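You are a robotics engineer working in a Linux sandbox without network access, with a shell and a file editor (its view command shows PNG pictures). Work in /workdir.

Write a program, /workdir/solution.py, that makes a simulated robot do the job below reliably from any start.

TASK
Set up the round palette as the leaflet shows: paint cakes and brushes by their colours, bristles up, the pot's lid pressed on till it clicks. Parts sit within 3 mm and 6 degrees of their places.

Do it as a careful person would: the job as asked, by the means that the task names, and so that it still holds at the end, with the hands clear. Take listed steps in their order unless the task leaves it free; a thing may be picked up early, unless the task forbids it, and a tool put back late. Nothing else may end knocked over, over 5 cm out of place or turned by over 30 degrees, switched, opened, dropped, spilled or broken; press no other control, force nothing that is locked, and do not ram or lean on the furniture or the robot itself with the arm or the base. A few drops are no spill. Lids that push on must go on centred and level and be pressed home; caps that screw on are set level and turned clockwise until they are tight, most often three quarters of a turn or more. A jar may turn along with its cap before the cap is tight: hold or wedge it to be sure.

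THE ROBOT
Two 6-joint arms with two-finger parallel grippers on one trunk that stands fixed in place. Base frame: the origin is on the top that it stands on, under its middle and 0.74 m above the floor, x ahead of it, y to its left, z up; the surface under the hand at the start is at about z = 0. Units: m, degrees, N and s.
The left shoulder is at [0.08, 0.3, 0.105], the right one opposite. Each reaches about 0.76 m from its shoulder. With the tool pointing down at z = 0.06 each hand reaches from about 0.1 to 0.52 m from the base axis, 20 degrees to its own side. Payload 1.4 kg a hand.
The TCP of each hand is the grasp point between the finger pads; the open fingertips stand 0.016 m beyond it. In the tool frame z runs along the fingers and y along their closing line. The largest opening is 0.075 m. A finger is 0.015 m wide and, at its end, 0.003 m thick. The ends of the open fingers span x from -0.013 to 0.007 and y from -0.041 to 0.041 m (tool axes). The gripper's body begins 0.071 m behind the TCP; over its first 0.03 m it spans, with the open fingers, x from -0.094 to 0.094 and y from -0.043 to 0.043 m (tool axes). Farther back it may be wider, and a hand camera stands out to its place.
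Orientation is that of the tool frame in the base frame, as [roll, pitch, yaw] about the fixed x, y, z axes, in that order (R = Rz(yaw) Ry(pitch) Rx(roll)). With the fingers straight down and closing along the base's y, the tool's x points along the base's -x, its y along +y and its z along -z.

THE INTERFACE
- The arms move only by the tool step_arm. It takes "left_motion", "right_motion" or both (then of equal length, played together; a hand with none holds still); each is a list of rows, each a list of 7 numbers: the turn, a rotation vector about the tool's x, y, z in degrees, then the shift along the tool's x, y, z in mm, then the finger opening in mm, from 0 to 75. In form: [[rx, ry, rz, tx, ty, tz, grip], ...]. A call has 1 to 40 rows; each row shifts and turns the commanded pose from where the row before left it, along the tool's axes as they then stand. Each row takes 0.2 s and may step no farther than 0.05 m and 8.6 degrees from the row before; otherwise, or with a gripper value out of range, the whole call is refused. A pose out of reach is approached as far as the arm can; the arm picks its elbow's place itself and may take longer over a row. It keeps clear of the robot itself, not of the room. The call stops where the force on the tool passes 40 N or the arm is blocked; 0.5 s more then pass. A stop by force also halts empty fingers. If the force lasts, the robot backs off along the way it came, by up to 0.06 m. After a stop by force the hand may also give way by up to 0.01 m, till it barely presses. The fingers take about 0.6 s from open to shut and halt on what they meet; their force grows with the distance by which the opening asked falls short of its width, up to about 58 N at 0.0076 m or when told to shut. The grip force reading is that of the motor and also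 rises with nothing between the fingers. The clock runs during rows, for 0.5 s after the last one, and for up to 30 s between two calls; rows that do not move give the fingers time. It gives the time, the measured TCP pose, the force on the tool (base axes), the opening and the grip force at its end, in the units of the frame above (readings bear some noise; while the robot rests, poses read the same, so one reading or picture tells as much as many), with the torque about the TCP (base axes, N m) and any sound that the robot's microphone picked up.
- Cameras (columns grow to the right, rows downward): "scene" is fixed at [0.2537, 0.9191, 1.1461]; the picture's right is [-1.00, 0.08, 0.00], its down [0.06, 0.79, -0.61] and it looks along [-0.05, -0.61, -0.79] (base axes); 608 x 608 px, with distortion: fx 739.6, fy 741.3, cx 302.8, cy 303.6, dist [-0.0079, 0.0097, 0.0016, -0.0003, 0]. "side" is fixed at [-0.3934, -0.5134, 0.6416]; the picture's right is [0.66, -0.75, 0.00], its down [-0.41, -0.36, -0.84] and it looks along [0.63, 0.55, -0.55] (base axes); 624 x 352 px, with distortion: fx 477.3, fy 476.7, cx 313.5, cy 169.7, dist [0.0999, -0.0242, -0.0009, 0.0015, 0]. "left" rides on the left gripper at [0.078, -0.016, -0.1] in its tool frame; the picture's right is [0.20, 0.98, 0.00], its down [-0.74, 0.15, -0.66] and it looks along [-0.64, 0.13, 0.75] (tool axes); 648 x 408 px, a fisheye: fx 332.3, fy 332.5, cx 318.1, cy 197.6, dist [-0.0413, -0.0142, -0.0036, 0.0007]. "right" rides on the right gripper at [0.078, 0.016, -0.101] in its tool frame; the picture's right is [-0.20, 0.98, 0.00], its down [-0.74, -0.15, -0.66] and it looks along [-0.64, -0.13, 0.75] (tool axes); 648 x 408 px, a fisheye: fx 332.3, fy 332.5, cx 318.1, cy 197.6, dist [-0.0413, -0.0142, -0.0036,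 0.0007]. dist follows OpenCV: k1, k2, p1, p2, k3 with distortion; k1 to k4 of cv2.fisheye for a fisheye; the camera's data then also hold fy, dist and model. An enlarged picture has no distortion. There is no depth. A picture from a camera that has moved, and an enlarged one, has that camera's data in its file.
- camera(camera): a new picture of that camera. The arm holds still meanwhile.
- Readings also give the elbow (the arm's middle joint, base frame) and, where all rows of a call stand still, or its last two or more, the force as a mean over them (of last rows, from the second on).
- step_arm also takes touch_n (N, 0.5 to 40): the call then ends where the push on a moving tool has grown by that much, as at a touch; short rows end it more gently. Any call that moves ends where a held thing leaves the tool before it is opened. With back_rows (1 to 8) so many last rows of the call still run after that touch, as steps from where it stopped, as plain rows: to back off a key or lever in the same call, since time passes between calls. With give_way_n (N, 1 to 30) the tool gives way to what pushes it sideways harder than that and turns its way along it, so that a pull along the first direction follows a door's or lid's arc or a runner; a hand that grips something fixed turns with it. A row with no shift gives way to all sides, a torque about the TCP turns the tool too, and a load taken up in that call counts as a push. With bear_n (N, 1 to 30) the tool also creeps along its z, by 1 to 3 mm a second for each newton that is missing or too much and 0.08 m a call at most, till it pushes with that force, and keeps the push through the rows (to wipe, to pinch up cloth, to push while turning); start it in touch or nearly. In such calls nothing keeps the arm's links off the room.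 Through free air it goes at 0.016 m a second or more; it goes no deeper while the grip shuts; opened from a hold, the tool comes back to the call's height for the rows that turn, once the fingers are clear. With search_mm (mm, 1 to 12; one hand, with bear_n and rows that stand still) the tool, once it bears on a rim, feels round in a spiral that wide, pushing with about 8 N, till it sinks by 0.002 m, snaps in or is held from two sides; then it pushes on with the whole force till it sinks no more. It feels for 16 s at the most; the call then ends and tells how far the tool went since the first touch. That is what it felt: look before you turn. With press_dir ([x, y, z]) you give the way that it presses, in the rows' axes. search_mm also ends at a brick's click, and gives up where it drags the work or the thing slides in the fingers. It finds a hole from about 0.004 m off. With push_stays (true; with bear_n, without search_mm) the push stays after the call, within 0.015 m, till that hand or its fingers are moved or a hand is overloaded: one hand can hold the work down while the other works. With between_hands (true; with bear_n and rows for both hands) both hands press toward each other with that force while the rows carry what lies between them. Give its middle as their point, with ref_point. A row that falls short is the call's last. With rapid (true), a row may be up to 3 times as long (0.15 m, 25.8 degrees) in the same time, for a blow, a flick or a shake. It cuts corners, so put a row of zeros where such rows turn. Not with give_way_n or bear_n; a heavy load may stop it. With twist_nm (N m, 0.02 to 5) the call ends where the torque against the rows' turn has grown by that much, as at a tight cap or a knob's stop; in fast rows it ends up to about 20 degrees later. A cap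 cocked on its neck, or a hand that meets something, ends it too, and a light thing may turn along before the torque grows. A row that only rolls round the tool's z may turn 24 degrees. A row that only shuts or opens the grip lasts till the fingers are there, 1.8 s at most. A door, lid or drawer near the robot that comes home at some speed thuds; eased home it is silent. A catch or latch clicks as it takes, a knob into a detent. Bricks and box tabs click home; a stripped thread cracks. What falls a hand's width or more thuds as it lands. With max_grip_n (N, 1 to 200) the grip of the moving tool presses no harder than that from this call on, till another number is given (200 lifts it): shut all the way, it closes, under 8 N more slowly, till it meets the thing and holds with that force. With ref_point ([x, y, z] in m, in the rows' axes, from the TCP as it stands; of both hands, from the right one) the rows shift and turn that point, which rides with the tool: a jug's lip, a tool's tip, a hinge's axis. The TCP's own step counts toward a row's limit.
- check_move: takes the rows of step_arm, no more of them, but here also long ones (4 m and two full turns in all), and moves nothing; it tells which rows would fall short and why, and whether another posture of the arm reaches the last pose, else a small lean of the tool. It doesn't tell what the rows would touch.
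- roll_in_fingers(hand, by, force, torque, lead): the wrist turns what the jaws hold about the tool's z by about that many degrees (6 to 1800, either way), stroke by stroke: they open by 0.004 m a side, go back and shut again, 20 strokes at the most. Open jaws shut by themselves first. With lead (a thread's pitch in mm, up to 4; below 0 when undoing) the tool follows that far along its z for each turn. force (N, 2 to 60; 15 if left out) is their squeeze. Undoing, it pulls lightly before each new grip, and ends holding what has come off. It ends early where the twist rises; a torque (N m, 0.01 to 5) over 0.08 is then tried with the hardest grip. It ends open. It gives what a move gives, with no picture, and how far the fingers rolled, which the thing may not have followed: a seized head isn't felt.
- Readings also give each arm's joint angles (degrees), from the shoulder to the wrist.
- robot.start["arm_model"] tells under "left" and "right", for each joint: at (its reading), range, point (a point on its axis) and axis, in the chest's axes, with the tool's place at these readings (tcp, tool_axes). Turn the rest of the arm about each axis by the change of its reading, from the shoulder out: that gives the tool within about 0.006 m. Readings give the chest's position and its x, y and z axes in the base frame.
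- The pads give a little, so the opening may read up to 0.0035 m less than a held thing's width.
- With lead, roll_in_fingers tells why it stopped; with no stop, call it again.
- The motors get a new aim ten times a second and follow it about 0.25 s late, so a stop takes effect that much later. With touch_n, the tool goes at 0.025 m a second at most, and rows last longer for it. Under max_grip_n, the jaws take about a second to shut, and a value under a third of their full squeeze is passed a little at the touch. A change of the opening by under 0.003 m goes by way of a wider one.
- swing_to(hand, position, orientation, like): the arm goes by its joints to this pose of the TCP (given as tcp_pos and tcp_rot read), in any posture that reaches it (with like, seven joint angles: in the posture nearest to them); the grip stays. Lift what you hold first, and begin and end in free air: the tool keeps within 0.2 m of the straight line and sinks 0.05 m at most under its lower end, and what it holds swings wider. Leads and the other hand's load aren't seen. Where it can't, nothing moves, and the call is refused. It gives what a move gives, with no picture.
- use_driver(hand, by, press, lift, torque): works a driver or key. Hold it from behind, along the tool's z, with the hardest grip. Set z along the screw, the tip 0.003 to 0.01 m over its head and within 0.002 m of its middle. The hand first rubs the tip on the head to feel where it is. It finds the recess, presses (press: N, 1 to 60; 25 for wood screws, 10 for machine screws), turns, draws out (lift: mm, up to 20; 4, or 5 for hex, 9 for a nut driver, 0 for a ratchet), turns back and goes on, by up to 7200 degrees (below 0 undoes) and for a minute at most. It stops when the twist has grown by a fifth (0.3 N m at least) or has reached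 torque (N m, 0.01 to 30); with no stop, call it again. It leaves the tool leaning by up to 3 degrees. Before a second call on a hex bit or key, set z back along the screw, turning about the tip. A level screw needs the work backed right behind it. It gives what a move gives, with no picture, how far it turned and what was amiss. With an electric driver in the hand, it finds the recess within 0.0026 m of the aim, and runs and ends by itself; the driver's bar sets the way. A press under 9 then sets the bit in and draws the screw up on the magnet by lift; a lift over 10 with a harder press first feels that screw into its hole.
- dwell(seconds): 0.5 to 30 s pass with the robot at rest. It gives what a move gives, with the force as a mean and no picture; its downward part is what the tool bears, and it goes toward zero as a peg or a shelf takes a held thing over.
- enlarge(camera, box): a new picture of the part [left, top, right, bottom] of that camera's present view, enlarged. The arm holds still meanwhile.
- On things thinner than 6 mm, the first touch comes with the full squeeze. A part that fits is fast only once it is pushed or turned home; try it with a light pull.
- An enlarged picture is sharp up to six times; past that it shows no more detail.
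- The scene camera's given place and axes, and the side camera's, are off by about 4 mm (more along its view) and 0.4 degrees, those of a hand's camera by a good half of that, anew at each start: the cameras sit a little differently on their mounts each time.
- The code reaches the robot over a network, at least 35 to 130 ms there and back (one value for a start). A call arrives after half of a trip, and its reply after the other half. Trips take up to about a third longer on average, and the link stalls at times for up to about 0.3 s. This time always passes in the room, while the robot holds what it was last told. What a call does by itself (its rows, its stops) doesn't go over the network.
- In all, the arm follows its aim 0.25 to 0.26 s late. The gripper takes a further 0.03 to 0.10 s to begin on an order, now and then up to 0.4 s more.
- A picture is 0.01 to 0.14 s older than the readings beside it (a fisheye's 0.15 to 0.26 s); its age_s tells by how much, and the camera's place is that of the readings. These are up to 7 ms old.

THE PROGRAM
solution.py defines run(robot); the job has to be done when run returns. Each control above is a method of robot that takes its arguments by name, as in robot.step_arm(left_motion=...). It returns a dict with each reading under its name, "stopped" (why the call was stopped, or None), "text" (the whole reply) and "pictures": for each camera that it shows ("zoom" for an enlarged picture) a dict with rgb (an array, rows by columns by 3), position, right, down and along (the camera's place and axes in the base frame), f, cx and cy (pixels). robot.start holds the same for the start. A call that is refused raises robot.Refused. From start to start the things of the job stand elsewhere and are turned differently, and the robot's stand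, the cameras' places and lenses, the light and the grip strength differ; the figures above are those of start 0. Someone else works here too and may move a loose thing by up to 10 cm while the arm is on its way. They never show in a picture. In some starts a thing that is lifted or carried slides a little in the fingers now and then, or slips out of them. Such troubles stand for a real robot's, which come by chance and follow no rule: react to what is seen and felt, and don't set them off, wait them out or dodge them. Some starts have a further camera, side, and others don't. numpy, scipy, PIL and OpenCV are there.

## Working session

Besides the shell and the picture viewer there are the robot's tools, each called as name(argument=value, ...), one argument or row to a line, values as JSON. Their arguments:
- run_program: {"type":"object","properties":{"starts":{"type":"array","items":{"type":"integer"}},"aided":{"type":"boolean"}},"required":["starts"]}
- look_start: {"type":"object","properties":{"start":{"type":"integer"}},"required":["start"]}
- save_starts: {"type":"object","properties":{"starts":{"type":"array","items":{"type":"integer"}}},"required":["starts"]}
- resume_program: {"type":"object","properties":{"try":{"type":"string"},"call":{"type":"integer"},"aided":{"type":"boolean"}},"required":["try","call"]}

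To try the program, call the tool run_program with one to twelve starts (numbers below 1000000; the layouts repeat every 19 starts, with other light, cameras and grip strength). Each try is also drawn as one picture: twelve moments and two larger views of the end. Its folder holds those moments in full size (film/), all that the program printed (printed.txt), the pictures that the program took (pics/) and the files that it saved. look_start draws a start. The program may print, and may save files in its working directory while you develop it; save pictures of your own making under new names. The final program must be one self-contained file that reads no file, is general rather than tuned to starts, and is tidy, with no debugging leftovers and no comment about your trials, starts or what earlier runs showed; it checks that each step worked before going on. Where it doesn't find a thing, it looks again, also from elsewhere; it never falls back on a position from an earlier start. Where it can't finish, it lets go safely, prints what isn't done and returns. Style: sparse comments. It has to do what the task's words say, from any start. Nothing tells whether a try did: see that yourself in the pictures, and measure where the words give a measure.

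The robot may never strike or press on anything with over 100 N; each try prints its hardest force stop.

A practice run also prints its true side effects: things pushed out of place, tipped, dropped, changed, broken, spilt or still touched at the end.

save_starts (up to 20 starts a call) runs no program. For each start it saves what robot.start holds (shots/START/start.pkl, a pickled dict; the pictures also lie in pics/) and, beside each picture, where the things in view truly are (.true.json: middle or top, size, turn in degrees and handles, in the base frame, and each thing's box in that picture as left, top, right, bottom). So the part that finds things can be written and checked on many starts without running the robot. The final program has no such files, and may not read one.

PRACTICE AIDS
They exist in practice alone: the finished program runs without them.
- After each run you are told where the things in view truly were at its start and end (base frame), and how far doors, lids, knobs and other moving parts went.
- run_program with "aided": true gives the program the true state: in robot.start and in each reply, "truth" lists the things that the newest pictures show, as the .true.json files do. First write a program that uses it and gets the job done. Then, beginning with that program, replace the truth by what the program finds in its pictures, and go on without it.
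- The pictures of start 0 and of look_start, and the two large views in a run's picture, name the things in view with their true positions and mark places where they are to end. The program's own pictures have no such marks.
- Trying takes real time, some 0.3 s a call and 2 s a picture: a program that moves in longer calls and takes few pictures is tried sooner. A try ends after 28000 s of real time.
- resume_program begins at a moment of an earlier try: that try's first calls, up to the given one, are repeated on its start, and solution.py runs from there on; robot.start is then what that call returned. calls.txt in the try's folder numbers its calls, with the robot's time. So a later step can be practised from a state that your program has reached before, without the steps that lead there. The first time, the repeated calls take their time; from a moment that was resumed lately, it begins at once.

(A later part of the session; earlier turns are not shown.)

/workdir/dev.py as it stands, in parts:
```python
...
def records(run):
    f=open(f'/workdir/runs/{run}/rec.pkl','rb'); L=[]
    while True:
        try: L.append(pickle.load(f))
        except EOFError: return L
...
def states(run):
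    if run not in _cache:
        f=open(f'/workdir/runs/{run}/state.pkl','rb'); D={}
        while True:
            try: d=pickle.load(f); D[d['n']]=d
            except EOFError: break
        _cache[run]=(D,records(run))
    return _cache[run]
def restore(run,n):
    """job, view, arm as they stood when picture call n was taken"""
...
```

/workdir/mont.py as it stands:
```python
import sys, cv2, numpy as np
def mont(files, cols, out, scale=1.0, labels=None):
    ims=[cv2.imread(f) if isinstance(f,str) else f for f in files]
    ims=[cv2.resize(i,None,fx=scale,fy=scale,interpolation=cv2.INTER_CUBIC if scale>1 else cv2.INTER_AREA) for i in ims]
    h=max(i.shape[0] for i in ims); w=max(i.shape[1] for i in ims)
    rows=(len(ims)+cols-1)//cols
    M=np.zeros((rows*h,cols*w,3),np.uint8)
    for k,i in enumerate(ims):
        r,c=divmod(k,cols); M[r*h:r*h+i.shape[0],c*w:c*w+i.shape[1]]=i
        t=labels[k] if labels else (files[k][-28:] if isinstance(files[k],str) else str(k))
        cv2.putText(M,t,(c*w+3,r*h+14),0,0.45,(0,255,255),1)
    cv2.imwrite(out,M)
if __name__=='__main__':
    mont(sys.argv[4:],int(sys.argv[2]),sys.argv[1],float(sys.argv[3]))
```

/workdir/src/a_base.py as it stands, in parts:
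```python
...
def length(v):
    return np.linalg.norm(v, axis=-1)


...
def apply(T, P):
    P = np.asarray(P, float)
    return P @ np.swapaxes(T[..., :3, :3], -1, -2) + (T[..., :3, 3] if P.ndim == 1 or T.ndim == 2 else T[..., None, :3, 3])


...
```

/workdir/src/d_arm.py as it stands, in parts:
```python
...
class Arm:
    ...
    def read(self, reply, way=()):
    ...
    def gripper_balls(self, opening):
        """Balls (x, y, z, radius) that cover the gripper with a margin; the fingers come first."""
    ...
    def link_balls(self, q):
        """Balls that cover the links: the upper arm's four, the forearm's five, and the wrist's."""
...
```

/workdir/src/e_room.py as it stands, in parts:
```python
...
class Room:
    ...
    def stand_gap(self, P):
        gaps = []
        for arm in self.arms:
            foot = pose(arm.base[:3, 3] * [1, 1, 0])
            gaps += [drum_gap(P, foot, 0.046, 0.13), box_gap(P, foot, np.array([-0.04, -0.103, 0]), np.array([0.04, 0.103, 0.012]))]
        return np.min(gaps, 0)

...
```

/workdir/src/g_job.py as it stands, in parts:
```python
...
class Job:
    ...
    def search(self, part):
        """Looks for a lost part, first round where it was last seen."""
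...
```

run_program(
  starts=[19,20,21,22,23,24,25,26,27,28,29,30],
  aided=true,
)

```text
start 19: the program ran to its end; ended at 1172 s after 637 calls; force stops 0; side effects: none; picture: runs/012_start19/film.png
truly, at the start (base frame, m): paint cake middle [0.3, -0.258, 0.02], turned 51.0 degrees; paint cake middle [0.154, -0.194, 0.008], turned -7.0 degrees; paint cake middle [0.226, -0.178, 0.02], turned -90.0 degrees; paint cake middle [0.164, 0.434, 0.016], turned 141.0 degrees; paint cake middle [0.281, 0.48, 0.008], turned -66.0 degrees; paint cake middle [0.244, 0.225, 0.02], turned 76.0 degrees; paint cake middle [0.294, 0.263, 0.02], turned -90.0 degrees; paint cake middle [0.327, -0.158, 0.02], turned -55.0 degrees; paint cake middle [0.161, 0.257, 0.014], turned 134.0 degrees; paint cake middle [0.132, 0.371, 0.008], turned 119.0 degrees; paint cake middle [0.294, 0.214, 0.02], turned 104.0 degrees; paint cake middle [0.274, 0.353, 0.02], turned -161.0 degrees; round brush middle [0.287, -0.352, 0.028], turned -90.0 degrees; round brush middle [0.287, -0.398, 0.028], turned -90.0 degrees; round brush middle [0.287, -0.306, 0.028], turned -90.0 degrees; rinsing pot middle [0.433, 0.26, 0.04], turned 26.0 degrees
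truly, at the end (base frame, m): paint cake middle [0.292, 0.103, 0.032], turned 111.0 degrees; paint cake middle [0.342, 0.103, 0.032], turned -58.0 degrees; paint cake middle [0.386, 0.077, 0.032], turned -70.0 degrees; paint cake middle [0.411, 0.033, 0.032], turned -140.0 degrees; paint cake middle [0.412, -0.017, 0.032], turned 14.0 degrees; paint cake middle [0.386, -0.061, 0.032], turned 36.0 degrees; paint cake middle [0.342, -0.086, 0.032], turned 100.0 degrees; paint cake middle [0.291, -0.086, 0.032], turned -55.0 degrees; paint cake middle [0.248, -0.061, 0.032], turned 78.0 degrees; paint cake middle [0.222, -0.018, 0.032], turned -102.0 degrees; paint cake middle [0.222, 0.034, 0.032], turned 74.0 degrees; paint cake middle [0.248, 0.077, 0.032], turned 19.0 degrees; round brush middle [0.349, -0.043, 0.099], turned -15.0 degrees; round brush middle [0.316, -0.044, 0.099], turned -89.0 degrees; round brush middle [0.285, -0.043, 0.099], turned -82.0 degrees; rinsing pot middle [0.349, 0.021, 0.052], turned -162.0 degrees
pink cake: the fingers did not get round it
pink cake: the fingers did not get round it
black cake: the fingers did not get round it
black cake: the fingers did not get round it
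black cake: the fingers did not get round it
black cake: the fingers did not get round it
black cake: the fingers did not get round it
lid: it has been moved
lid: out of reach
The palette is set up.
calls 637 t 1171.8 real 2049 cpu 121

start 20: the program ran to its end; ended at 1259 s after 652 calls; force stops 0; side effects: none; picture: runs/012_start20/film.png
truly, at the start (base frame, m): paint cake middle [0.292, -0.46, 0.02], turned -63.0 degrees; paint cake middle [0.161, -0.446, 0.014], turned -66.0 degrees; paint cake middle [0.238, -0.397, 0.02], turned -5.0 degrees; paint cake middle [0.25, 0.279, 0.008], turned -33.0 degrees; paint cake middle [0.28, 0.207, 0.02], turned -44.0 degrees; paint cake middle [0.162, 0.03, 0.015], turned -68.0 degrees; paint cake middle [0.294, 0.063, 0.02], turned -90.0 degrees; paint cake middle [0.297, -0.377, 0.02], turned -90.0 degrees; paint cake middle [0.184, 0.081, 0.02], turned 180.0 degrees; paint cake middle [0.145, 0.167, 0.008], turned -58.0 degrees; paint cake middle [0.296, -0.005, 0.02], turned -90.0 degrees; paint cake middle [0.297, 0.128, 0.02], turned -90.0 degrees; round brush middle [0.287, -0.552, 0.028], turned -90.0 degrees; round brush middle [0.287, -0.598, 0.028], turned -90.0 degrees; round brush middle [0.287, -0.506, 0.028], turned -90.0 degrees; rinsing pot middle [0.389, 0.065, 0.04], turned -57.0 degrees
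truly, at the end (base frame, m): paint cake middle [0.292, -0.097, 0.032], turned 7.0 degrees; paint cake middle [0.342, -0.098, 0.032], turned 79.0 degrees; paint cake middle [0.386, -0.123, 0.032], turned 63.0 degrees; paint cake middle [0.411, -0.166, 0.032], turned -65.0 degrees; paint cake middle [0.412, -0.218, 0.032], turned 176.0 degrees; paint cake middle [0.386, -0.261, 0.032], turned -132.0 degrees; paint cake middle [0.343, -0.286, 0.032], turned 20.0 degrees; paint cake middle [0.292, -0.287, 0.032], turned -90.0 degrees; paint cake middle [0.247, -0.262, 0.032], turned -50.0 degrees; paint cake middle [0.222, -0.218, 0.032], turned 43.0 degrees; paint cake middle [0.222, -0.167, 0.032], turned 179.0 degrees; paint cake middle [0.248, -0.123, 0.032], turned 30.0 degrees; round brush middle [0.349, -0.244, 0.099], turned -25.0 degrees; round brush middle [0.317, -0.245, 0.099], turned -29.0 degrees; round brush middle [0.285, -0.244, 0.099], turned -115.0 degrees; rinsing pot middle [0.35, -0.178, 0.052], turned -63.0 degrees
pink cake: it has been moved
grey cake: it is nowhere to be seen
The palette is set up.
calls 652 t 1258.5 real 2171 cpu 179

start 21: the program ran to its end; ended at 1026 s after 538 calls; force stops 0; side effects: none; picture: runs/012_start21/film.png
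truly, at the start (base frame, m): paint cake middle [0.295, -0.443, 0.02], turned -90.0 degrees; paint cake middle [0.161, -0.445, 0.014], turned 75.0 degrees; paint cake middle [0.243, -0.426, 0.02], turned -105.0 degrees; paint cake middle [0.209, 0.179, 0.02], turned 88.0 degrees; paint cake middle [0.289, 0.222, 0.02], turned -149.0 degrees; paint cake middle [0.126, -0.044, 0.008], turned -154.0 degrees; paint cake middle [0.313, 0.065, 0.02], turned 170.0 degrees; paint cake middle [0.341, -0.425, 0.02], turned -177.0 degrees; paint cake middle [0.141, 0.054, 0.008], turned -59.0 degrees; paint cake middle [0.178, 0.121, 0.02], turned -178.0 degrees; paint cake middle [0.272, -0.016, 0.02], turned -96.0 degrees; paint cake middle [0.307, 0.116, 0.02], turned -73.0 degrees; round brush middle [0.287, -0.552, 0.028], turned -90.0 degrees; round brush middle [0.287, -0.598, 0.028], turned -90.0 degrees; round brush middle [0.287, -0.506, 0.028], turned -90.0 degrees; rinsing pot middle [0.377, 0.039, 0.04], turned 29.0 degrees
truly, at the end (base frame, m): paint cake middle [0.292, -0.098, 0.032], turned -100.0 degrees; paint cake middle [0.343, -0.098, 0.032], turned -155.0 degrees; paint cake middle [0.386, -0.123, 0.032], turned 5.0 degrees; paint cake middle [0.412, -0.167, 0.032], turned 48.0 degrees; paint cake middle [0.412, -0.218, 0.032], turned -180.0 degrees; paint cake middle [0.386, -0.261, 0.032], turned 166.0 degrees; paint cake middle [0.342, -0.287, 0.032], turned -41.0 degrees; paint cake middle [0.292, -0.287, 0.032], turned -147.0 degrees; paint cake middle [0.248, -0.261, 0.032], turned -99.0 degrees; paint cake middle [0.223, -0.218, 0.032], turned -59.0 degrees; paint cake middle [0.222, -0.167, 0.032], turned 174.0 degrees; paint cake middle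 [0.248, -0.123, 0.032], turned -113.0 degrees; round brush middle [0.349, -0.244, 0.099], turned -136.0 degrees; round brush middle [0.317, -0.245, 0.099], turned -19.0 degrees; round brush middle [0.286, -0.244, 0.099], turned -119.0 degrees; rinsing pot middle [0.349, -0.179, 0.052], turned -1.0 degrees
blue brush: the palette is not in sight
The palette is set up.
calls 538 t 1026.4 real 1672 cpu 79

start 22: the program ran to its end; ended at 968 s after 568 calls; force stops 0; side effects: none; picture: runs/012_start22/film.png
truly, at the start (base frame, m): paint cake middle [0.305, -0.227, 0.02], turned 102.0 degrees; paint cake middle [0.183, -0.264, 0.02], turned 71.0 degrees; paint cake middle [0.138, -0.169, 0.008], turned 35.0 degrees; paint cake middle [0.192, 0.414, 0.02], turned -80.0 degrees; paint cake middle [0.277, 0.458, 0.015], turned -55.0 degrees; paint cake middle [0.226, 0.194, 0.02], turned -90.0 degrees; paint cake middle [0.294, 0.263, 0.02], turned -90.0 degrees; paint cake middle [0.297, -0.177, 0.02], turned -90.0 degrees; paint cake middle [0.245, 0.279, 0.02], turned 30.0 degrees; paint cake middle [0.161, 0.348, 0.014], turned 134.0 degrees; paint cake middle [0.296, 0.195, 0.02], turned -90.0 degrees; paint cake middle [0.333, 0.348, 0.02], turned -174.0 degrees; round brush middle [0.287, -0.352, 0.028], turned -90.0 degrees; round brush middle [0.287, -0.398, 0.028], turned -90.0 degrees; round brush middle [0.287, -0.306, 0.028], turned -90.0 degrees; rinsing pot middle [0.396, 0.247, 0.04], turned 126.0 degrees
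truly, at the end (base frame, m): paint cake middle [0.292, 0.103, 0.032], turned 2.0 degrees; paint cake middle [0.343, 0.102, 0.032], turned 160.0 degrees; paint cake middle [0.387, 0.077, 0.032], turned 55.0 degrees; paint cake middle [0.411, 0.033, 0.032], turned 70.0 degrees; paint cake middle [0.411, -0.017, 0.032], turned 118.0 degrees; paint cake middle [0.386, -0.062, 0.032], turned -120.0 degrees; paint cake middle [0.342, -0.087, 0.032], turned -151.0 degrees; paint cake middle [0.292, -0.086, 0.032], turned -90.0 degrees; paint cake middle [0.248, -0.061, 0.032], turned -160.0 degrees; paint cake middle [0.223, -0.017, 0.032], turned -50.0 degrees; paint cake middle [0.222, 0.034, 0.032], turned -100.0 degrees; paint cake middle [0.248, 0.078, 0.032], turned -54.0 degrees; round brush middle [0.349, -0.044, 0.099], turned -11.0 degrees; round brush middle [0.317, -0.044, 0.099], turned -66.0 degrees; round brush middle [0.284, -0.044, 0.099], turned -87.0 degrees; rinsing pot middle [0.349, 0.022, 0.052], turned -55.0 degrees
lid: out of reach
The palette is set up.
calls 568 t 967.4 real 1789 cpu 105

start 23: the program ran to its end; ended at 1075 s after 562 calls; force stops 0; side effects: none; picture: runs/012_start23/film.png
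truly, at the start (base frame, m): paint cake middle [0.295, -0.343, 0.02], turned -90.0 degrees; paint cake middle [0.192, -0.326, 0.02], turned 26.0 degrees; paint cake middle [0.226, -0.278, 0.02], turned -90.0 degrees; paint cake middle [0.154, 0.338, 0.015], turned -92.0 degrees; paint cake middle [0.247, 0.285, 0.02], turned 165.0 degrees; paint cake middle [0.139, 0.079, 0.008], turned -179.0 degrees; paint cake middle [0.328, 0.162, 0.02], turned -123.0 degrees; paint cake middle [0.291, -0.293, 0.02], turned 100.0 degrees; paint cake middle [0.142, 0.17, 0.008], turned 104.0 degrees; paint cake middle [0.149, 0.264, 0.008], turned -42.0 degrees; paint cake middle [0.318, 0.108, 0.02], turned -114.0 degrees; paint cake middle [0.297, 0.228, 0.02], turned -90.0 degrees; round brush middle [0.287, -0.452, 0.028], turned -90.0 degrees; round brush middle [0.287, -0.498, 0.028], turned -90.0 degrees; round brush middle [0.287, -0.406, 0.028], turned -90.0 degrees; rinsing pot middle [0.407, 0.128, 0.04], turned -90.0 degrees
truly, at the end (base frame, m): paint cake middle [0.292, 0.003, 0.032], turned 140.0 degrees; paint cake middle [0.343, 0.002, 0.032], turned -123.0 degrees; paint cake middle [0.387, -0.023, 0.032], turned -21.0 degrees; paint cake middle [0.412, -0.066, 0.032], turned 48.0 degrees; paint cake middle [0.411, -0.117, 0.032], turned 175.0 degrees; paint cake middle [0.386, -0.161, 0.032], turned -158.0 degrees; paint cake middle [0.342, -0.187, 0.032], turned -93.0 degrees; paint cake middle [0.292, -0.186, 0.032], turned 91.0 degrees; paint cake middle [0.247, -0.161, 0.032], turned 24.0 degrees; paint cake middle [0.223, -0.117, 0.032], turned 108.0 degrees; paint cake middle [0.223, -0.067, 0.032], turned -124.0 degrees; paint cake middle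 [0.248, -0.022, 0.032], turned 70.0 degrees; round brush middle [0.286, -0.453, 0.028], turned -90.0 degrees; round brush middle [0.287, -0.498, 0.028], turned -90.0 degrees; round brush middle [0.287, -0.406, 0.028], turned -90.0 degrees; rinsing pot middle [0.349, -0.078, 0.052], turned 22.0 degrees
red cake: it has been moved
black cake: the fingers did not get round it
lid: out of reach
blue brush: it cannot be set in as it is held
blue brush: out of reach
blue brush: out of reach
blue brush: out of reach
blue brush: out of reach
blue brush: out of reach
blue brush: out of reach
yellow brush: out of reach
yellow brush: out of reach
yellow brush: out of reach
yellow brush: out of reach
yellow brush: out of reach
yellow brush: out of reach
yellow brush: out of reach
red brush: out of reach
red brush: out of reach
red brush: out of reach
red brush: out of reach
red brush: out of reach
red brush: out of reach
red brush: out of reach
review: out of reach
blue brush: out of reach
blue brush: out of reach
blue brush: out of reach
blue brush: out of reach
blue brush: out of reach
blue brush: out of reach
blue brush: out of reach
yellow brush: out of reach
yellow brush: out of reach
yellow brush: out of reach
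yellow brush: out of reach
yellow brush: out of reach
yellow brush: out of reach
yellow brush: out of reach
red brush: out of reach
red brush: out of reach
red brush: out of reach
red brush: out of reach
red brush: out of reach
red brush: out of reach
red brush: out of reach
review: out of reach
blue brush: out of reach
blue brush: out of reach
blue brush: out of reach
blue brush: out of reach
blue brush: out of reach
blue brush: out of reach
yellow brush: out of reach
yellow brush: out of reach
yellow brush: out of reach
yellow brush: out of reach
yellow brush: out of reach
yellow brush: out of reach
red brush: out of reach
red brush: out of reach
red brush: out of reach
red brush: out of reach
red brush: out of reach
red brush: out of reach
review: out of reach
letting go: out of reach
Not done: blue brush, yellow brush, red brush
calls 562 t 1074.6 real 1764 cpu 93

start 24: the program ran to its end; ended at 1273 s after 711 calls; force stops 0; side effects: none; picture: runs/012_start24/film.png
truly, at the start (base frame, m): paint cake middle [0.337, -0.438, 0.02], turned 89.0 degrees; paint cake middle [0.153, -0.436, 0.015], turned -96.0 degrees; paint cake middle [0.259, -0.377, 0.02], turned 105.0 degrees; paint cake middle [0.223, 0.226, 0.02], turned 72.0 degrees; paint cake middle [0.282, 0.234, 0.02], turned -67.0 degrees; paint cake middle [0.186, -0.02, 0.02], turned -162.0 degrees; paint cake middle [0.286, 0.059, 0.02], turned -146.0 degrees; paint cake middle [0.313, -0.378, 0.02], turned -93.0 degrees; paint cake middle [0.219, 0.084, 0.02], turned 85.0 degrees; paint cake middle [0.225, 0.129, 0.02], turned -90.0 degrees; paint cake middle [0.307, -0.029, 0.02], turned -90.0 degrees; paint cake middle [0.277, 0.178, 0.02], turned 132.0 degrees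; round brush middle [0.287, -0.552, 0.028], turned -90.0 degrees; round brush middle [0.287, -0.598, 0.028], turned -90.0 degrees; round brush middle [0.287, -0.506, 0.028], turned -90.0 degrees; rinsing pot middle [0.45, 0.021, 0.04], turned -153.0 degrees
truly, at the end (base frame, m): paint cake middle [0.292, -0.097, 0.032], turned -161.0 degrees; paint cake middle [0.343, -0.098, 0.032], turned -94.0 degrees; paint cake middle [0.387, -0.123, 0.032], turned -124.0 degrees; paint cake middle [0.411, -0.166, 0.032], turned 31.0 degrees; paint cake middle [0.412, -0.218, 0.032], turned -17.0 degrees; paint cake middle [0.386, -0.261, 0.032], turned -132.0 degrees; paint cake middle [0.342, -0.286, 0.032], turned 173.0 degrees; paint cake middle [0.292, -0.286, 0.032], turned -74.0 degrees; paint cake middle [0.248, -0.261, 0.032], turned -145.0 degrees; paint cake middle [0.223, -0.218, 0.032], turned -90.0 degrees; paint cake middle [0.222, -0.167, 0.032], turned -169.0 degrees; paint cake middle [0.248, -0.123, 0.032], turned 132.0 degrees; round brush middle [0.349, -0.244, 0.099], turned -32.0 degrees; round brush middle [0.317, -0.245, 0.099], turned -29.0 degrees; round brush middle [0.285, -0.244, 0.099], turned -117.0 degrees; rinsing pot middle [0.349, -0.179, 0.052], turned -153.0 degrees
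red cake: it has been moved
orange cake: the fingers did not get round it
orange cake: the fingers did not get round it
dish: it is not held properly
yellow brush: the grasp missed
yellow brush: the grasp missed
yellow brush: the grasp missed
yellow brush: the grasp missed
yellow brush: the grasp missed
The palette is set up.
calls 711 t 1273.4 real 2149 cpu 131

start 25: the program ran to its end; ended at 1082 s after 589 calls; force stops 0; side effects: none; picture: runs/012_start25/film.png
truly, at the start (base frame, m): paint cake middle [0.295, -0.343, 0.02], turned -90.0 degrees; paint cake middle [0.229, -0.343, 0.02], turned -90.0 degrees; paint cake middle [0.2, -0.295, 0.02], turned 72.0 degrees; paint cake middle [0.208, 0.271, 0.02], turned -128.0 degrees; paint cake middle [0.307, 0.345, 0.02], turned -137.0 degrees; paint cake middle [0.128, 0.067, 0.008], turned -98.0 degrees; paint cake middle [0.32, 0.167, 0.02], turned -141.0 degrees; paint cake middle [0.345, -0.313, 0.02], turned 2.0 degrees; paint cake middle [0.148, 0.196, 0.008], turned -92.0 degrees; paint cake middle [0.131, 0.247, 0.008], turned -101.0 degrees; paint cake middle [0.296, 0.095, 0.02], turned -90.0 degrees; paint cake middle [0.297, 0.228, 0.02], turned -90.0 degrees; round brush middle [0.287, -0.452, 0.028], turned -90.0 degrees; round brush middle [0.287, -0.498, 0.028], turned -90.0 degrees; round brush middle [0.287, -0.406, 0.028], turned -90.0 degrees; rinsing pot middle [0.378, 0.083, 0.04], turned -101.0 degrees
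truly, at the end (base frame, m): paint cake middle [0.291, 0.003, 0.032], turned 11.0 degrees; paint cake middle [0.343, 0.003, 0.032], turned 140.0 degrees; paint cake middle [0.386, -0.023, 0.032], turned -85.0 degrees; paint cake middle [0.412, -0.067, 0.032], turned -8.0 degrees; paint cake middle [0.411, -0.117, 0.032], turned -147.0 degrees; paint cake middle [0.386, -0.161, 0.032], turned -78.0 degrees; paint cake middle [0.342, -0.187, 0.032], turned -111.0 degrees; paint cake middle [0.291, -0.186, 0.032], turned -168.0 degrees; paint cake middle [0.247, -0.161, 0.032], turned -173.0 degrees; paint cake middle [0.222, -0.118, 0.032], turned -43.0 degrees; paint cake middle [0.223, -0.067, 0.032], turned -100.0 degrees; paint cake middle [0.247, -0.022, 0.032], turned 69.0 degrees; round brush middle [0.349, -0.145, 0.099], turned -7.0 degrees; round brush middle [0.317, -0.144, 0.099], turned -89.0 degrees; round brush middle [0.285, -0.144, 0.099], turned -98.0 degrees; rinsing pot middle [0.349, -0.077, 0.052], turned -110.0 degrees
black cake: the fingers did not get round it
black cake: the fingers did not get round it
lid: out of reach
yellow brush: the grasp missed
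yellow brush: the grasp missed
The palette is set up.
calls 589 t 1081.8 real 1812 cpu 97

start 26: the program ran to its end; ended at 1127 s after 593 calls; force stops 0; side effects: none; picture: runs/012_start26/film.png
truly, at the start (base frame, m): paint cake middle [0.295, -0.343, 0.02], turned -90.0 degrees; paint cake middle [0.163, -0.308, 0.015], turned 32.0 degrees; paint cake middle [0.226, -0.278, 0.02], turned -90.0 degrees; paint cake middle [0.228, 0.294, 0.02], turned -90.0 degrees; paint cake middle [0.249, 0.381, 0.008], turned -53.0 degrees; paint cake middle [0.226, 0.094, 0.02], turned -90.0 degrees; paint cake middle [0.294, 0.163, 0.02], turned -90.0 degrees; paint cake middle [0.329, -0.271, 0.02], turned -4.0 degrees; paint cake middle [0.229, 0.16, 0.02], turned -90.0 degrees; paint cake middle [0.176, 0.219, 0.02], turned -78.0 degrees; paint cake middle [0.282, 0.081, 0.02], turned 105.0 degrees; paint cake middle [0.297, 0.228, 0.02], turned -90.0 degrees; round brush middle [0.287, -0.452, 0.028], turned -90.0 degrees; round brush middle [0.287, -0.498, 0.028], turned -90.0 degrees; round brush middle [0.287, -0.406, 0.028], turned -90.0 degrees; rinsing pot middle [0.486, 0.178, 0.04], turned -35.0 degrees
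truly, at the end (base frame, m): paint cake middle [0.292, 0.002, 0.032], turned -29.0 degrees; paint cake middle [0.343, 0.002, 0.032], turned -4.0 degrees; paint cake middle [0.387, -0.023, 0.032], turned 71.0 degrees; paint cake middle [0.411, -0.067, 0.032], turned -140.0 degrees; paint cake middle [0.412, -0.117, 0.032], turned -92.0 degrees; paint cake middle [0.386, -0.161, 0.032], turned 100.0 degrees; paint cake middle [0.342, -0.186, 0.032], turned 159.0 degrees; paint cake middle [0.292, -0.187, 0.032], turned 6.0 degrees; paint cake middle [0.247, -0.161, 0.032], turned -140.0 degrees; paint cake middle [0.223, -0.117, 0.032], turned 102.0 degrees; paint cake middle [0.223, -0.066, 0.032], turned -95.0 degrees; paint cake middle [0.248, -0.022, 0.032], turned 50.0 degrees; round brush middle [0.348, -0.144, 0.099], turned -115.0 degrees; round brush middle [0.317, -0.144, 0.099], turned -20.0 degrees; round brush middle [0.284, -0.144, 0.099], turned -101.0 degrees; rinsing pot middle [0.349, -0.077, 0.052], turned -63.0 degrees
orange cake: there is no way to grasp it
teal cake: it has been moved
blue brush: the fingers did not get round it
The palette is set up.
calls 593 t 1126.3 real 1918 cpu 103

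start 27: the program ran to its end; ended at 1288 s after 660 calls; force stops 0; side effects: none; picture: runs/012_start27/film.png
truly, at the start (base frame, m): paint cake middle [0.307, -0.423, 0.02], turned 101.0 degrees; paint cake middle [0.162, -0.423, 0.015], turned 168.0 degrees; paint cake middle [0.149, -0.319, 0.008], turned 151.0 degrees; paint cake middle [0.186, 0.2, 0.02], turned -151.0 degrees; paint cake middle [0.264, 0.265, 0.015], turned -3.0 degrees; paint cake middle [0.222, 0.015, 0.02], turned -64.0 degrees; paint cake middle [0.251, 0.063, 0.02], turned -91.0 degrees; paint cake middle [0.284, -0.357, 0.02], turned 28.0 degrees; paint cake middle [0.126, 0.099, 0.008], turned -74.0 degrees; paint cake middle [0.128, 0.155, 0.008], turned -173.0 degrees; paint cake middle [0.296, -0.005, 0.02], turned -90.0 degrees; paint cake middle [0.316, 0.15, 0.02], turned 139.0 degrees; round brush middle [0.287, -0.552, 0.028], turned -90.0 degrees; round brush middle [0.287, -0.598, 0.028], turned -90.0 degrees; round brush middle [0.287, -0.506, 0.028], turned -90.0 degrees; rinsing pot middle [0.407, 0.028, 0.04], turned -90.0 degrees
truly, at the end (base frame, m): paint cake middle [0.292, -0.098, 0.032], turned -170.0 degrees; paint cake middle [0.343, -0.097, 0.032], turned -60.0 degrees; paint cake middle [0.386, -0.123, 0.032], turned -39.0 degrees; paint cake middle [0.411, -0.167, 0.032], turned 138.0 degrees; paint cake middle [0.411, -0.218, 0.032], turned -29.0 degrees; paint cake middle [0.386, -0.261, 0.032], turned 135.0 degrees; paint cake middle [0.343, -0.287, 0.032], turned -151.0 degrees; paint cake middle [0.292, -0.287, 0.032], turned -2.0 degrees; paint cake middle [0.248, -0.261, 0.032], turned -115.0 degrees; paint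 cake middle [0.222, -0.218, 0.032], turned 87.0 degrees; paint cake middle [0.222, -0.167, 0.032], turned 180.0 degrees; paint cake middle [0.248, -0.123, 0.032], turned 109.0 degrees; round brush middle [0.349, -0.244, 0.099], turned -32.0 degrees; round brush middle [0.318, -0.244, 0.099], turned -17.0 degrees; round brush middle [0.285, -0.244, 0.099], turned -103.0 degrees; rinsing pot middle [0.349, -0.179, 0.052], turned -123.0 degrees
red cake: the fingers did not get round it
red cake: the fingers did not get round it
red cake: the fingers did not get round it
red cake: the fingers did not get round it
yellow brush: the grasp missed
yellow brush: the grasp missed
The palette is set up.
calls 660 t 1288.2 real 2146 cpu 155

start 28: the program ran to its end; ended at 970 s after 545 calls; force stops 0; side effects: none; picture: runs/012_start28/film.png
truly, at the start (base frame, m): paint cake middle [0.307, -0.126, 0.02], turned -30.0 degrees; paint cake middle [0.16, -0.182, 0.014], turned -92.0 degrees; paint cake middle [0.163, -0.105, 0.015], turned 146.0 degrees; paint cake middle [0.204, 0.475, 0.02], turned -71.0 degrees; paint cake middle [0.373, 0.445, 0.02], turned 21.0 degrees; paint cake middle [0.24, 0.291, 0.02], turned 8.0 degrees; paint cake middle [0.294, 0.363, 0.02], turned -90.0 degrees; paint cake middle [0.297, -0.077, 0.02], turned -90.0 degrees; paint cake middle [0.206, 0.342, 0.02], turned 76.0 degrees; paint cake middle [0.161, 0.425, 0.014], turned 102.0 degrees; paint cake middle [0.296, 0.295, 0.02], turned -90.0 degrees; paint cake middle [0.314, 0.427, 0.02], turned 127.0 degrees; round brush middle [0.287, -0.252, 0.028], turned -90.0 degrees; round brush middle [0.287, -0.298, 0.028], turned -90.0 degrees; round brush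 middle [0.287, -0.206, 0.028], turned -90.0 degrees; rinsing pot middle [0.471, 0.318, 0.04], turned 77.0 degrees
truly, at the end (base frame, m): paint cake middle [0.291, 0.203, 0.032], turned 41.0 degrees; paint cake middle [0.342, 0.203, 0.032], turned -151.0 degrees; paint cake middle [0.386, 0.177, 0.032], turned -126.0 degrees; paint cake middle [0.411, 0.133, 0.032], turned -80.0 degrees; paint cake middle [0.412, 0.083, 0.032], turned -99.0 degrees; paint cake middle [0.386, 0.039, 0.032], turned 8.0 degrees; paint cake middle [0.343, 0.013, 0.032], turned 54.0 degrees; paint cake middle [0.292, 0.014, 0.032], turned 121.0 degrees; paint cake middle [0.248, 0.039, 0.032], turned -135.0 degrees; paint cake middle [0.223, 0.083, 0.032], turned -7.0 degrees; paint cake middle [0.223, 0.133, 0.032], turned 122.0 degrees; paint cake middle [0.248, 0.177, 0.032], turned 67.0 degrees; round brush middle [0.349, 0.056, 0.099], turned -15.0 degrees; round brush middle [0.317, 0.056, 0.099], turned -76.0 degrees; round brush middle [0.285, 0.056, 0.099], turned -60.0 degrees; rinsing pot middle [0.349, 0.122, 0.052], turned 38.0 degrees
orange cake: no clear way
The palette is set up.
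calls 545 t 969.8 real 1746 cpu 102

start 29: the program ran to its end; ended at 963 s after 537 calls; force stops 0; side effects: none; picture: runs/012_start29/film.png
truly, at the start (base frame, m): paint cake middle [0.329, -0.349, 0.02], turned -119.0 degrees; paint cake middle [0.199, -0.371, 0.02], turned 5.0 degrees; paint cake middle [0.241, -0.256, 0.02], turned 100.0 degrees; paint cake middle [0.188, 0.32, 0.02], turned 162.0 degrees; paint cake middle [0.27, 0.332, 0.02], turned 59.0 degrees; paint cake middle [0.137, 0.077, 0.008], turned -115.0 degrees; paint cake middle [0.31, 0.143, 0.02], turned 65.0 degrees; paint cake middle [0.297, -0.277, 0.02], turned -90.0 degrees; paint cake middle [0.238, 0.114, 0.02], turned -111.0 degrees; paint cake middle [0.228, 0.211, 0.02], turned 83.0 degrees; paint cake middle [0.315, 0.07, 0.02], turned -104.0 degrees; paint cake middle [0.314, 0.233, 0.02], turned -59.0 degrees; round brush middle [0.287, -0.452, 0.028], turned -90.0 degrees; round brush middle [0.287, -0.498, 0.028], turned -90.0 degrees; round brush middle [0.287, -0.406, 0.028], turned -90.0 degrees; rinsing pot middle [0.407, 0.128, 0.04], turned -90.0 degrees
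truly, at the end (base frame, m): paint cake middle [0.292, 0.003, 0.032], turned -50.0 degrees; paint cake middle [0.343, 0.002, 0.032], turned -154.0 degrees; paint cake middle [0.387, -0.023, 0.032], turned -89.0 degrees; paint cake middle [0.412, -0.067, 0.032], turned 93.0 degrees; paint cake middle [0.412, -0.117, 0.032], turned 60.0 degrees; paint cake middle [0.387, -0.161, 0.032], turned -155.0 degrees; paint cake middle [0.342, -0.187, 0.032], turned 96.0 degrees; paint cake middle [0.292, -0.186, 0.032], turned -90.0 degrees; paint cake middle [0.248, -0.161, 0.032], turned -121.0 degrees; paint cake middle [0.223, -0.118, 0.032], turned -87.0 degrees; paint cake middle [0.222, -0.066, 0.032], turned -163.0 degrees; paint cake middle [0.248, -0.023, 0.032], turned 61.0 degrees; round brush middle [0.349, -0.144, 0.099], turned -10.0 degrees; round brush middle [0.317, -0.144, 0.099], turned -9.0 degrees; round brush middle [0.286, -0.145, 0.099], turned -89.0 degrees; rinsing pot middle [0.349, -0.077, 0.052], turned -111.0 degrees
dish: the fingers did not get round it
dish: the fingers did not get round it
dish: the fingers did not get round it
dish: the fingers did not get round it
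lid: out of reach
The palette is set up.
calls 537 t 963.4 real 1609 cpu 95

start 30: the program ran to its end; ended at 1261 s after 693 calls; force stops 0; side effects: none; picture: runs/012_start30/film.png
truly, at the start (base frame, m): paint cake middle [0.315, -0.47, 0.02], turned -96.0 degrees; paint cake middle [0.154, -0.482, 0.008], turned -103.0 degrees; paint cake middle [0.179, -0.375, 0.02], turned 174.0 degrees; paint cake middle [0.177, 0.265, 0.008], turned -12.0 degrees; paint cake middle [0.277, 0.266, 0.015], turned -3.0 degrees; paint cake middle [0.156, -0.015, 0.008], turned -62.0 degrees; paint cake middle [0.303, 0.044, 0.02], turned -170.0 degrees; paint cake middle [0.297, -0.377, 0.02], turned -90.0 degrees; paint cake middle [0.19, 0.057, 0.02], turned -91.0 degrees; paint cake middle [0.134, 0.088, 0.008], turned -14.0 degrees; paint cake middle [0.309, -0.021, 0.02], turned -81.0 degrees; paint cake middle [0.297, 0.128, 0.02], turned -90.0 degrees; round brush middle [0.287, -0.552, 0.028], turned -90.0 degrees; round brush middle [0.287, -0.598, 0.028], turned -90.0 degrees; round brush middle [0.287, -0.506, 0.028], turned -90.0 degrees; rinsing pot middle [0.382, 0.054, 0.04], turned -134.0 degrees
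truly, at the end (base frame, m): paint cake middle [0.292, -0.098, 0.032], turned -167.0 degrees; paint cake middle [0.343, -0.098, 0.032], turned 49.0 degrees; paint cake middle [0.386, -0.123, 0.032], turned -16.0 degrees; paint cake middle [0.411, -0.166, 0.032], turned -55.0 degrees; paint cake middle [0.411, -0.217, 0.032], turned -102.0 degrees; paint cake middle [0.386, -0.261, 0.032], turned -83.0 degrees; paint cake middle [0.343, -0.286, 0.032], turned -50.0 degrees; paint cake middle [0.292, -0.286, 0.032], turned -80.0 degrees; paint cake middle [0.247, -0.261, 0.032], turned -122.0 degrees; paint cake middle [0.222, -0.218, 0.032], turned 87.0 degrees; paint cake middle [0.222, -0.167, 0.032], turned -161.0 degrees; paint cake middle [0.248, -0.123, 0.032], turned -131.0 degrees; round brush middle [0.349, -0.244, 0.099], turned -30.0 degrees; round brush middle [0.316, -0.244, 0.099], turned -18.0 degrees; round brush middle [0.284, -0.244, 0.099], turned -112.0 degrees; rinsing pot middle [0.349, -0.179, 0.052], turned -165.0 degrees
pink cake: the fingers did not get round it
blue cake: the fingers did not get round it
blue cake: the fingers did not get round it
blue cake: the fingers did not get round it
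white cake: it is not where it was
black cake: it has been moved
dish: it did not go in
The palette is set up.
calls 693 t 1260.8 real 2218 cpu 147
```

```bash
cd /workdir && ls runs | tail -13 | tr '\n' ' ' && mkdir -p old/s012 && cp src/* old/s012/ && cat > chk.py <<'E'
from dev import *
for run in sorted(r for r in os.listdir('runs') if r.startswith(sys.argv[1])):
    L=records(run); last=[r for _,_,r in L if isinstance(r,dict) and r.get('truth')]
    heard=[(n,r['heard']) for n,(_,_,r) in enumerate(L) if isinstance(r,dict) and r.get('heard')]
    stops=[(n,r['stopped'][:90]) for n,(_,_,r) in enumerate(L) if isinstance(r,dict) and r.get('stopped')]
    fmax=max(length(np.array(r[h+'_wrist_force'])) for _,_,r in L if isinstance(r,dict) and 'left_wrist_force' in r for h in('left','right'))
    s=''
    if last:
        t=[r for r in last[-30:] if len(r['truth'])>=16]
        t=(t or last)[-1]['truth']; s='n %d tilts %s'%(len(t),sorted({(x['name'].split()[-1],x['tilt']) for x in t if x['tilt']>1}))
    print(run,s,heard,stops,'Fmax %.0f'%fmax)
E
python3 chk.py 012; grep -c DOUBT runs/012*/dev.log | grep -v ":0"; grep -h "TEXT" runs/012*/dev.log | grep -v heard | cut -c1-330 | head -12
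```

```text
011_start9 012_start19 012_start20 012_start21 012_start22 012_start23 012_start24 012_start25 012_start26 012_start27 012_start28 012_start29 012_start30 012_start19 n 16 tilts [] [(545, 'snap')] [] Fmax 14
012_start20 n 16 tilts [] [(561, 'snap')] [] Fmax 15
012_start21 n 16 tilts [] [(415, 'snap')] [] Fmax 8
012_start22 n 16 tilts [] [(471, 'snap')] [] Fmax 12
012_start23 n 16 tilts [('brush', 90)] [(536, 'snap')] [] Fmax 16
012_start24 n 16 tilts [] [(526, 'snap')] [] Fmax 13
012_start25 n 16 tilts [] [(459, 'snap')] [] Fmax 13
012_start26 n 16 tilts [] [(478, 'snap')] [] Fmax 11
012_start27 n 16 tilts [] [(538, 'snap')] [] Fmax 12
012_start28 n 16 tilts [] [(456, 'snap')] [] Fmax 14
012_start29 n 16 tilts [('brush', 2)] [(450, 'snap')] [] Fmax 12
012_start30 n 16 tilts [] [(607, 'snap')] [] Fmax 20
TEXT call 89 ["left hand out of reach, approached as far as the arm can: row 3 (row 3: the arm would meet the robot's body; short by 0.005 m and 0.0 degrees)", "left joints allow a turn about the tool's z of: [0.0, -20.0]"] None
TEXT call 91 ["left hand out of reach, approached as far as the arm can: row 2 (row 2: the arm would meet the robot's body; short by 0.003 m and 0.0 degrees)", "left joints allow a turn about the tool's z of: [0.0, -20.0]"] None
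TEXT call 338 ["left hand out of reach, approached as far as the arm can: row 3 (row 3: the arm would meet the robot's body; short by 0.004 m and 0.0 degrees)", "left joints allow a turn about the tool's z of: [20.0, -30.0]"] None
TEXT call 340 ["left hand out of reach, approached as far as the arm can: row 2 (row 2: the arm would meet the robot's body; short by 0.008 m and 0.0 degrees)", "left joints allow a turn about the tool's z of: [0.0, -30.0]"] None
TEXT call 342 ["left hand out of reach, approached as far as the arm can: row 2 (row 2: the arm would meet the robot's body; short by 0.003 m and 0.0 degrees)", "left joints allow a turn about the tool's z of: [0.0, -30.0]"] None
TEXT call 348 ["left hand out of reach, approached as far as the arm can: row 2 (row 2: the arm would meet the robot's body; short by 0.004 m and 0.0 degrees)", "left joints allow a turn about the tool's z of: [0.0, 0.0]"] None
TEXT call 354 ["left hand out of reach, approached as far as the arm can: row 3 (row 3: the arm would meet the robot's body; short by 0.003 m and 0.0 degrees)", "left joints allow a turn about the tool's z of: [0.0, 0.0]"] None
TEXT call 356 ["left hand out of reach, approached as far as the arm can: row 32 (row 32: the arm would meet the robot's body; short by 0.015 m and 0.0 degrees)", "left joints allow a turn about the tool's z of: [10.0, -30.0]"] None
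TEXT call 358 ["left hand out of reach, approached as far as the arm can: row 1 (row 1: the arm would meet the robot's body; short by 0.004 m and 0.0 degrees)", "left joints allow a turn about the tool's z of: [10.0, -20.0]"] None
TEXT call 360 ["left hand out of reach, approached as far as the arm can: row 2 (row 2: the arm would meet the robot's body; short by 0.004 m and 0.0 degrees)", "left joints allow a turn about the tool's z of: [10.0, -20.0]"] None
TEXT call 350 ["left hand out of reach, approached as far as the arm can: row 27 (row 27: the arm would meet the robot's body; short by 0.012 m and 0.0 degrees)", "left joints allow a turn about the tool's z of: [20.0, 0.0]"] None
TEXT call 352 ["left hand out of reach, approached as far as the arm can: row 2 (row 2: the arm would meet the robot's body; short by 0.008 m and 0.0 degrees)", "left joints allow a turn about the tool's z of: [20.0, 0.0]"] None
```

```bash
cd /workdir && cat > t6.py <<'E'
from dev import *
import re
for run in sorted(r for r in os.listdir('runs') if r.startswith('012')):
    L=records(run); D,_=states(run)
    for n,(nm,k,r) in enumerate(L):
        if isinstance(r,dict) and nm=='step_arm' and 'out of reach' in r['text']:
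            h='left' if 'left_motion' in k else 'right'
            m=max(x for x in D if x<n); job,v,_=restore(run,m); room=job.room; arm=[a for a in job.arms if a.hand==h][0]; arm.read(r); arm.opening=k[h+'_motion'][-1][6]/1000
            balls,f=arm.gripper_balls(arm.opening); P=apply(arm.tool,balls[:,:3]); g=room.stand_gap(P)-balls[:,3]; i=g.argmin()
            links,sizes=arm.link_balls(arm.q); G=length(P[:,None]-links[None,:7])-balls[:,3:]-sizes[:7]; a,b=np.unravel_index(G.argmin(),G.shape)
            t=re.search(r'\((row.*?)\)',r['text']).group(1)
            print(run[-2:],n,h[0],arm.q.round(),'stand %.0f'%(g[i]*1e3),(balls[i]*1e3).round(),'at',((P[i]-arm.base[:3,3]*[1,1,0])*1e3).round(),'link %.0f'%(G.min()*1e3),b,(balls[a,:3]*1e3).round(),'body' in t,t[-28:-14])
E
python3 t6.py
```

```text
19 89 l [ 99. -26. 150.  59.  29. -86.] stand 24 [-80.  33. -86.  22.] at [-1. 92. 91.] link 65 0 [-31.  33. -86.] True t by 0.005 m a
19 91 l [ 99. -26. 150.  59.  29. -86.] stand 24 [-80.  33. -86.  22.] at [-1. 92. 91.] link 65 0 [-31.  33. -86.] True t by 0.003 m a
19 338 l [ 27. -34. 137.  77.   2.  52.] stand 15 [  8. -45. -50.   4.] at [ 56.  32. 136.] link 32 0 [ -6. -33. -86.] True t by 0.004 m a
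19 340 l [ 27. -34. 137.  77.   2.  53.] stand 15 [  8. -45. -50.   4.] at [ 56.  32. 134.] link 32 0 [ -6. -33. -86.] True t by 0.008 m a
19 342 l [ 27. -34. 137.  77.   2.  53.] stand 15 [  8. -45. -50.   4.] at [ 56.  32. 134.] link 32 0 [ -6. -33. -86.] True t by 0.003 m a
19 348 l [ 59. -28. 146.  62.   2. -35.] stand 19 [  8.  45. -50.   4.] at [40. 56. 83.] link 34 0 [  86.  -18. -110.] True t by 0.004 m a
19 354 l [ 60. -29. 146.  62.   2. -35.] stand 19 [  8.  45. -50.   4.] at [39. 56. 85.] link 33 0 [  86.  -18. -110.] True t by 0.003 m a
19 356 l [  7. -23. 138.  79. -11.  41.] stand 18 [  8. -45. -50.   4.] at [ 62.  26. 133.] link 26 0 [ -6. -33. -86.] True t by 0.015 m a
19 358 l [  7. -23. 138.  79. -11.  41.] stand 18 [  8. -45. -50.   4.] at [ 62.  26. 133.] link 26 0 [ -6. -33. -86.] True t by 0.004 m a
19 360 l [  7. -23. 138.  79. -11.  41.] stand 18 [  8. -45. -50.   4.] at [ 62.  26. 133.] link 26 0 [ -6. -33. -86.] True t by 0.004 m a
23 350 l [ -9. -34. 139.  74.   1. -29.] stand 9 [  8.  45. -50.   4.] at [ 59.   3. 125.] link 26 0 [  86.  -18. -110.] True t by 0.012 m a
23 352 l [ -9. -34. 140.  73.   1. -29.] stand 9 [  8.  45. -50.   4.] at [ 59.   3. 122.] link 25 0 [  86.  -18. -110.] True t by 0.008 m a
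24 140 r [-76. -35. 153.  50. -32. -67.] stand 30 [  86.   17. -110.   24.] at [-46. -99.  66.] link 74 0 [ -44.    0. -166.] True t by 0.003 m a
24 145 r [-94. -32. 152.  60. -22.  91.] stand 20 [-80. -33. -86.  22.] at [-15. -86.  96.] link 59 0 [-55. -33. -86.] True t by 0.005 m a
24 147 r [-94. -32. 152.  60. -22.  91.] stand 20 [-80. -33. -86.  22.] at [-15. -86.  96.] link 59 0 [-55. -33. -86.] True t by 0.003 m a
25 295 l [-11. -25. 134.  81.   5. -28.] stand 16 [  7.  39. -36.   3.] at [ 65.  -8. 128.] link 23 0 [  8.  45. -50.] True t by 0.012 m a
25 297 l [-11. -25. 135.  79.   5. -29.] stand 16 [  8.  45. -50.   4.] at [ 66.  -2. 135.] link 26 0 [  8.  45. -50.] True t by 0.003 m a
25 299 l [-11. -25. 135.  79.   5. -29.] stand 16 [  8.  45. -50.   4.] at [ 66.  -3. 135.] link 26 0 [  8.  45. -50.] True t by 0.003 m a
25 300 l [ -9. -21. 135.  80.   7. -28.] stand 16 [  7.  39. -36.   3.] at [ 65.  -9. 121.] link 24 0 [  8.  45. -50.] True t by 0.011 m a
25 302 l [ -9. -21. 135.  80.   7. -28.] stand 16 [  7.  39. -36.   3.] at [ 65.  -9. 121.] link 24 0 [  8.  45. -50.] True t by 0.004 m a
25 304 l [ -9. -21. 136.  79.   7. -27.] stand 16 [  7.  39. -36.   3.] at [ 65.  -9. 118.] link 25 0 [  8.  45. -50.] True t by 0.003 m a
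27 96 r [-37. -23. 136.  78.  -5.  32.] stand 13 [  8. -45. -50.   4.] at [ 45. -43. 133.] link 34 0 [ -6. -33. -86.] True t by 0.004 m a
27 98 r [-37. -23. 136.  78.  -5.  32.] stand 12 [  8. -45. -50.   4.] at [ 44. -43. 132.] link 33 0 [ -6. -33. -86.] True t by 0.008 m a
27 105 r [-33. -33. 135.  78.  -1.  39.] stand 12 [  7. -39. -36.   3.] at [ 49. -36. 129.] link 35 0 [  8. -45. -50.] True t by 0.006 m a
27 107 r [-33. -33. 135.  78.  -1.  39.] stand 12 [  7. -39. -36.   3.] at [ 49. -36. 129.] link 35 0 [  8. -45. -50.] True t by 0.004 m a
27 114 r [ 27. -15. 137.  79.  13. -30.] stand 6 [  8.  45. -50.   4.] at [ 55.  12. 128.] link 16 1 [  87.   18. -110.] True t by 0.012 m a
27 117 r [ 27. -15. 137.  79.  13. -30.] stand 6 [  8.  45. -50.   4.] at [ 55.  12. 128.] link 16 1 [  87.   18. -110.] True t by 0.004 m a
27 119 r [ 27. -15. 137.  79.  13. -30.] stand 6 [  8.  45. -50.   4.] at [ 55.  12. 128.] link 16 1 [  87.   18. -110.] True t by 0.004 m a
27 120 r [-40. -18. 135.  79.  -8.  29.] stand 16 [  8. -45. -50.   4.] at [ 46. -47. 133.] link 34 0 [  8. -45. -50.] True t by 0.006 m a
27 122 r [-40. -18. 136.  78.  -8.  29.] stand 16 [  8. -45. -50.   4.] at [ 47. -47. 128.] link 35 0 [ -6. -33. -86.] True t by 0.006 m a
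27 124 r [-40. -17. 136.  78.  -8.  29.] stand 16 [  8. -45. -50.   4.] at [ 46. -48. 127.] link 35 0 [ -6. -33. -86.] True t by 0.004 m a
29 340 l [-10. -25. 142.  68.   4. -31.] stand 14 [  8.  51. -50.   4.] at [ 64.  -3. 100.] link 33 0 [  85.  -19. -110.] True t by 0.004 m a
29 343 l [ -9. -24. 142.  68.   4. -30.] stand 14 [  8.  51. -50.   4.] at [64. -2. 99.] link 31 0 [  85.  -19. -110.] True t by 0.005 m a
29 344 l [ -9. -24. 142.  68.   4. -30.] stand 14 [  8.  51. -50.   4.] at [64. -2. 99.] link 31 0 [  85.  -19. -110.] True t by 0.008 m a
29 346 l [ -9. -24. 142.  68.   4. -30.] stand 14 [  8.  51. -50.   4.] at [64. -2. 99.] link 31 0 [  85.  -19. -110.] True t by 0.008 m a
29 350 l [ -9. -24. 142.  68.   4. -30.] stand 14 [  8.  51. -50.   4.] at [64. -2. 99.] link 31 0 [  85.  -19. -110.] True t by 0.006 m a
29 352 l [ -9. -24. 142.  68.   4. -30.] stand 14 [  8.  51. -50.   4.] at [64. -2. 99.] link 31 0 [  85.  -19. -110.] True t by 0.005 m a
29 354 l [ -9. -24. 143.  68.   4. -30.] stand 15 [  8.  51. -50.   4.] at [65. -2. 98.] link 31 0 [  85.  -19. -110.] True t by 0.004 m a
29 355 l [ -9. -24. 142.  68.   4. -30.] stand 15 [  8.  51. -50.   4.] at [65. -3. 98.] link 32 0 [  85.  -19. -110.] True t by 0.004 m a
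29 356 l [ -9. -24. 142.  69.   4. -30.] stand 15 [  8.  51. -50.   4.] at [ 64.  -3. 102.] link 32 0 [  85.  -19. -110.] True t by 0.004 m a
29 358 l [ -9. -24. 142.  69.   4. -30.] stand 15 [  8.  51. -50.   4.] at [ 65.  -3. 102.] link 32 0 [  85.  -19. -110.] True t by 0.004 m a
29 360 l [ -9. -24. 142.  69.   4. -30.] stand 15 [  8.  51. -50.   4.] at [ 65.  -3. 102.] link 32 0 [  85.  -19. -110.] True t by 0.003 m a
30 72 l [ -2. -30. 141.  66.   2. -43.] stand 24 [  8.  45. -50.   4.] at [ 74.   3. 107.] link 39 0 [ -6.  33. -86.] True t by 0.004 m a
```

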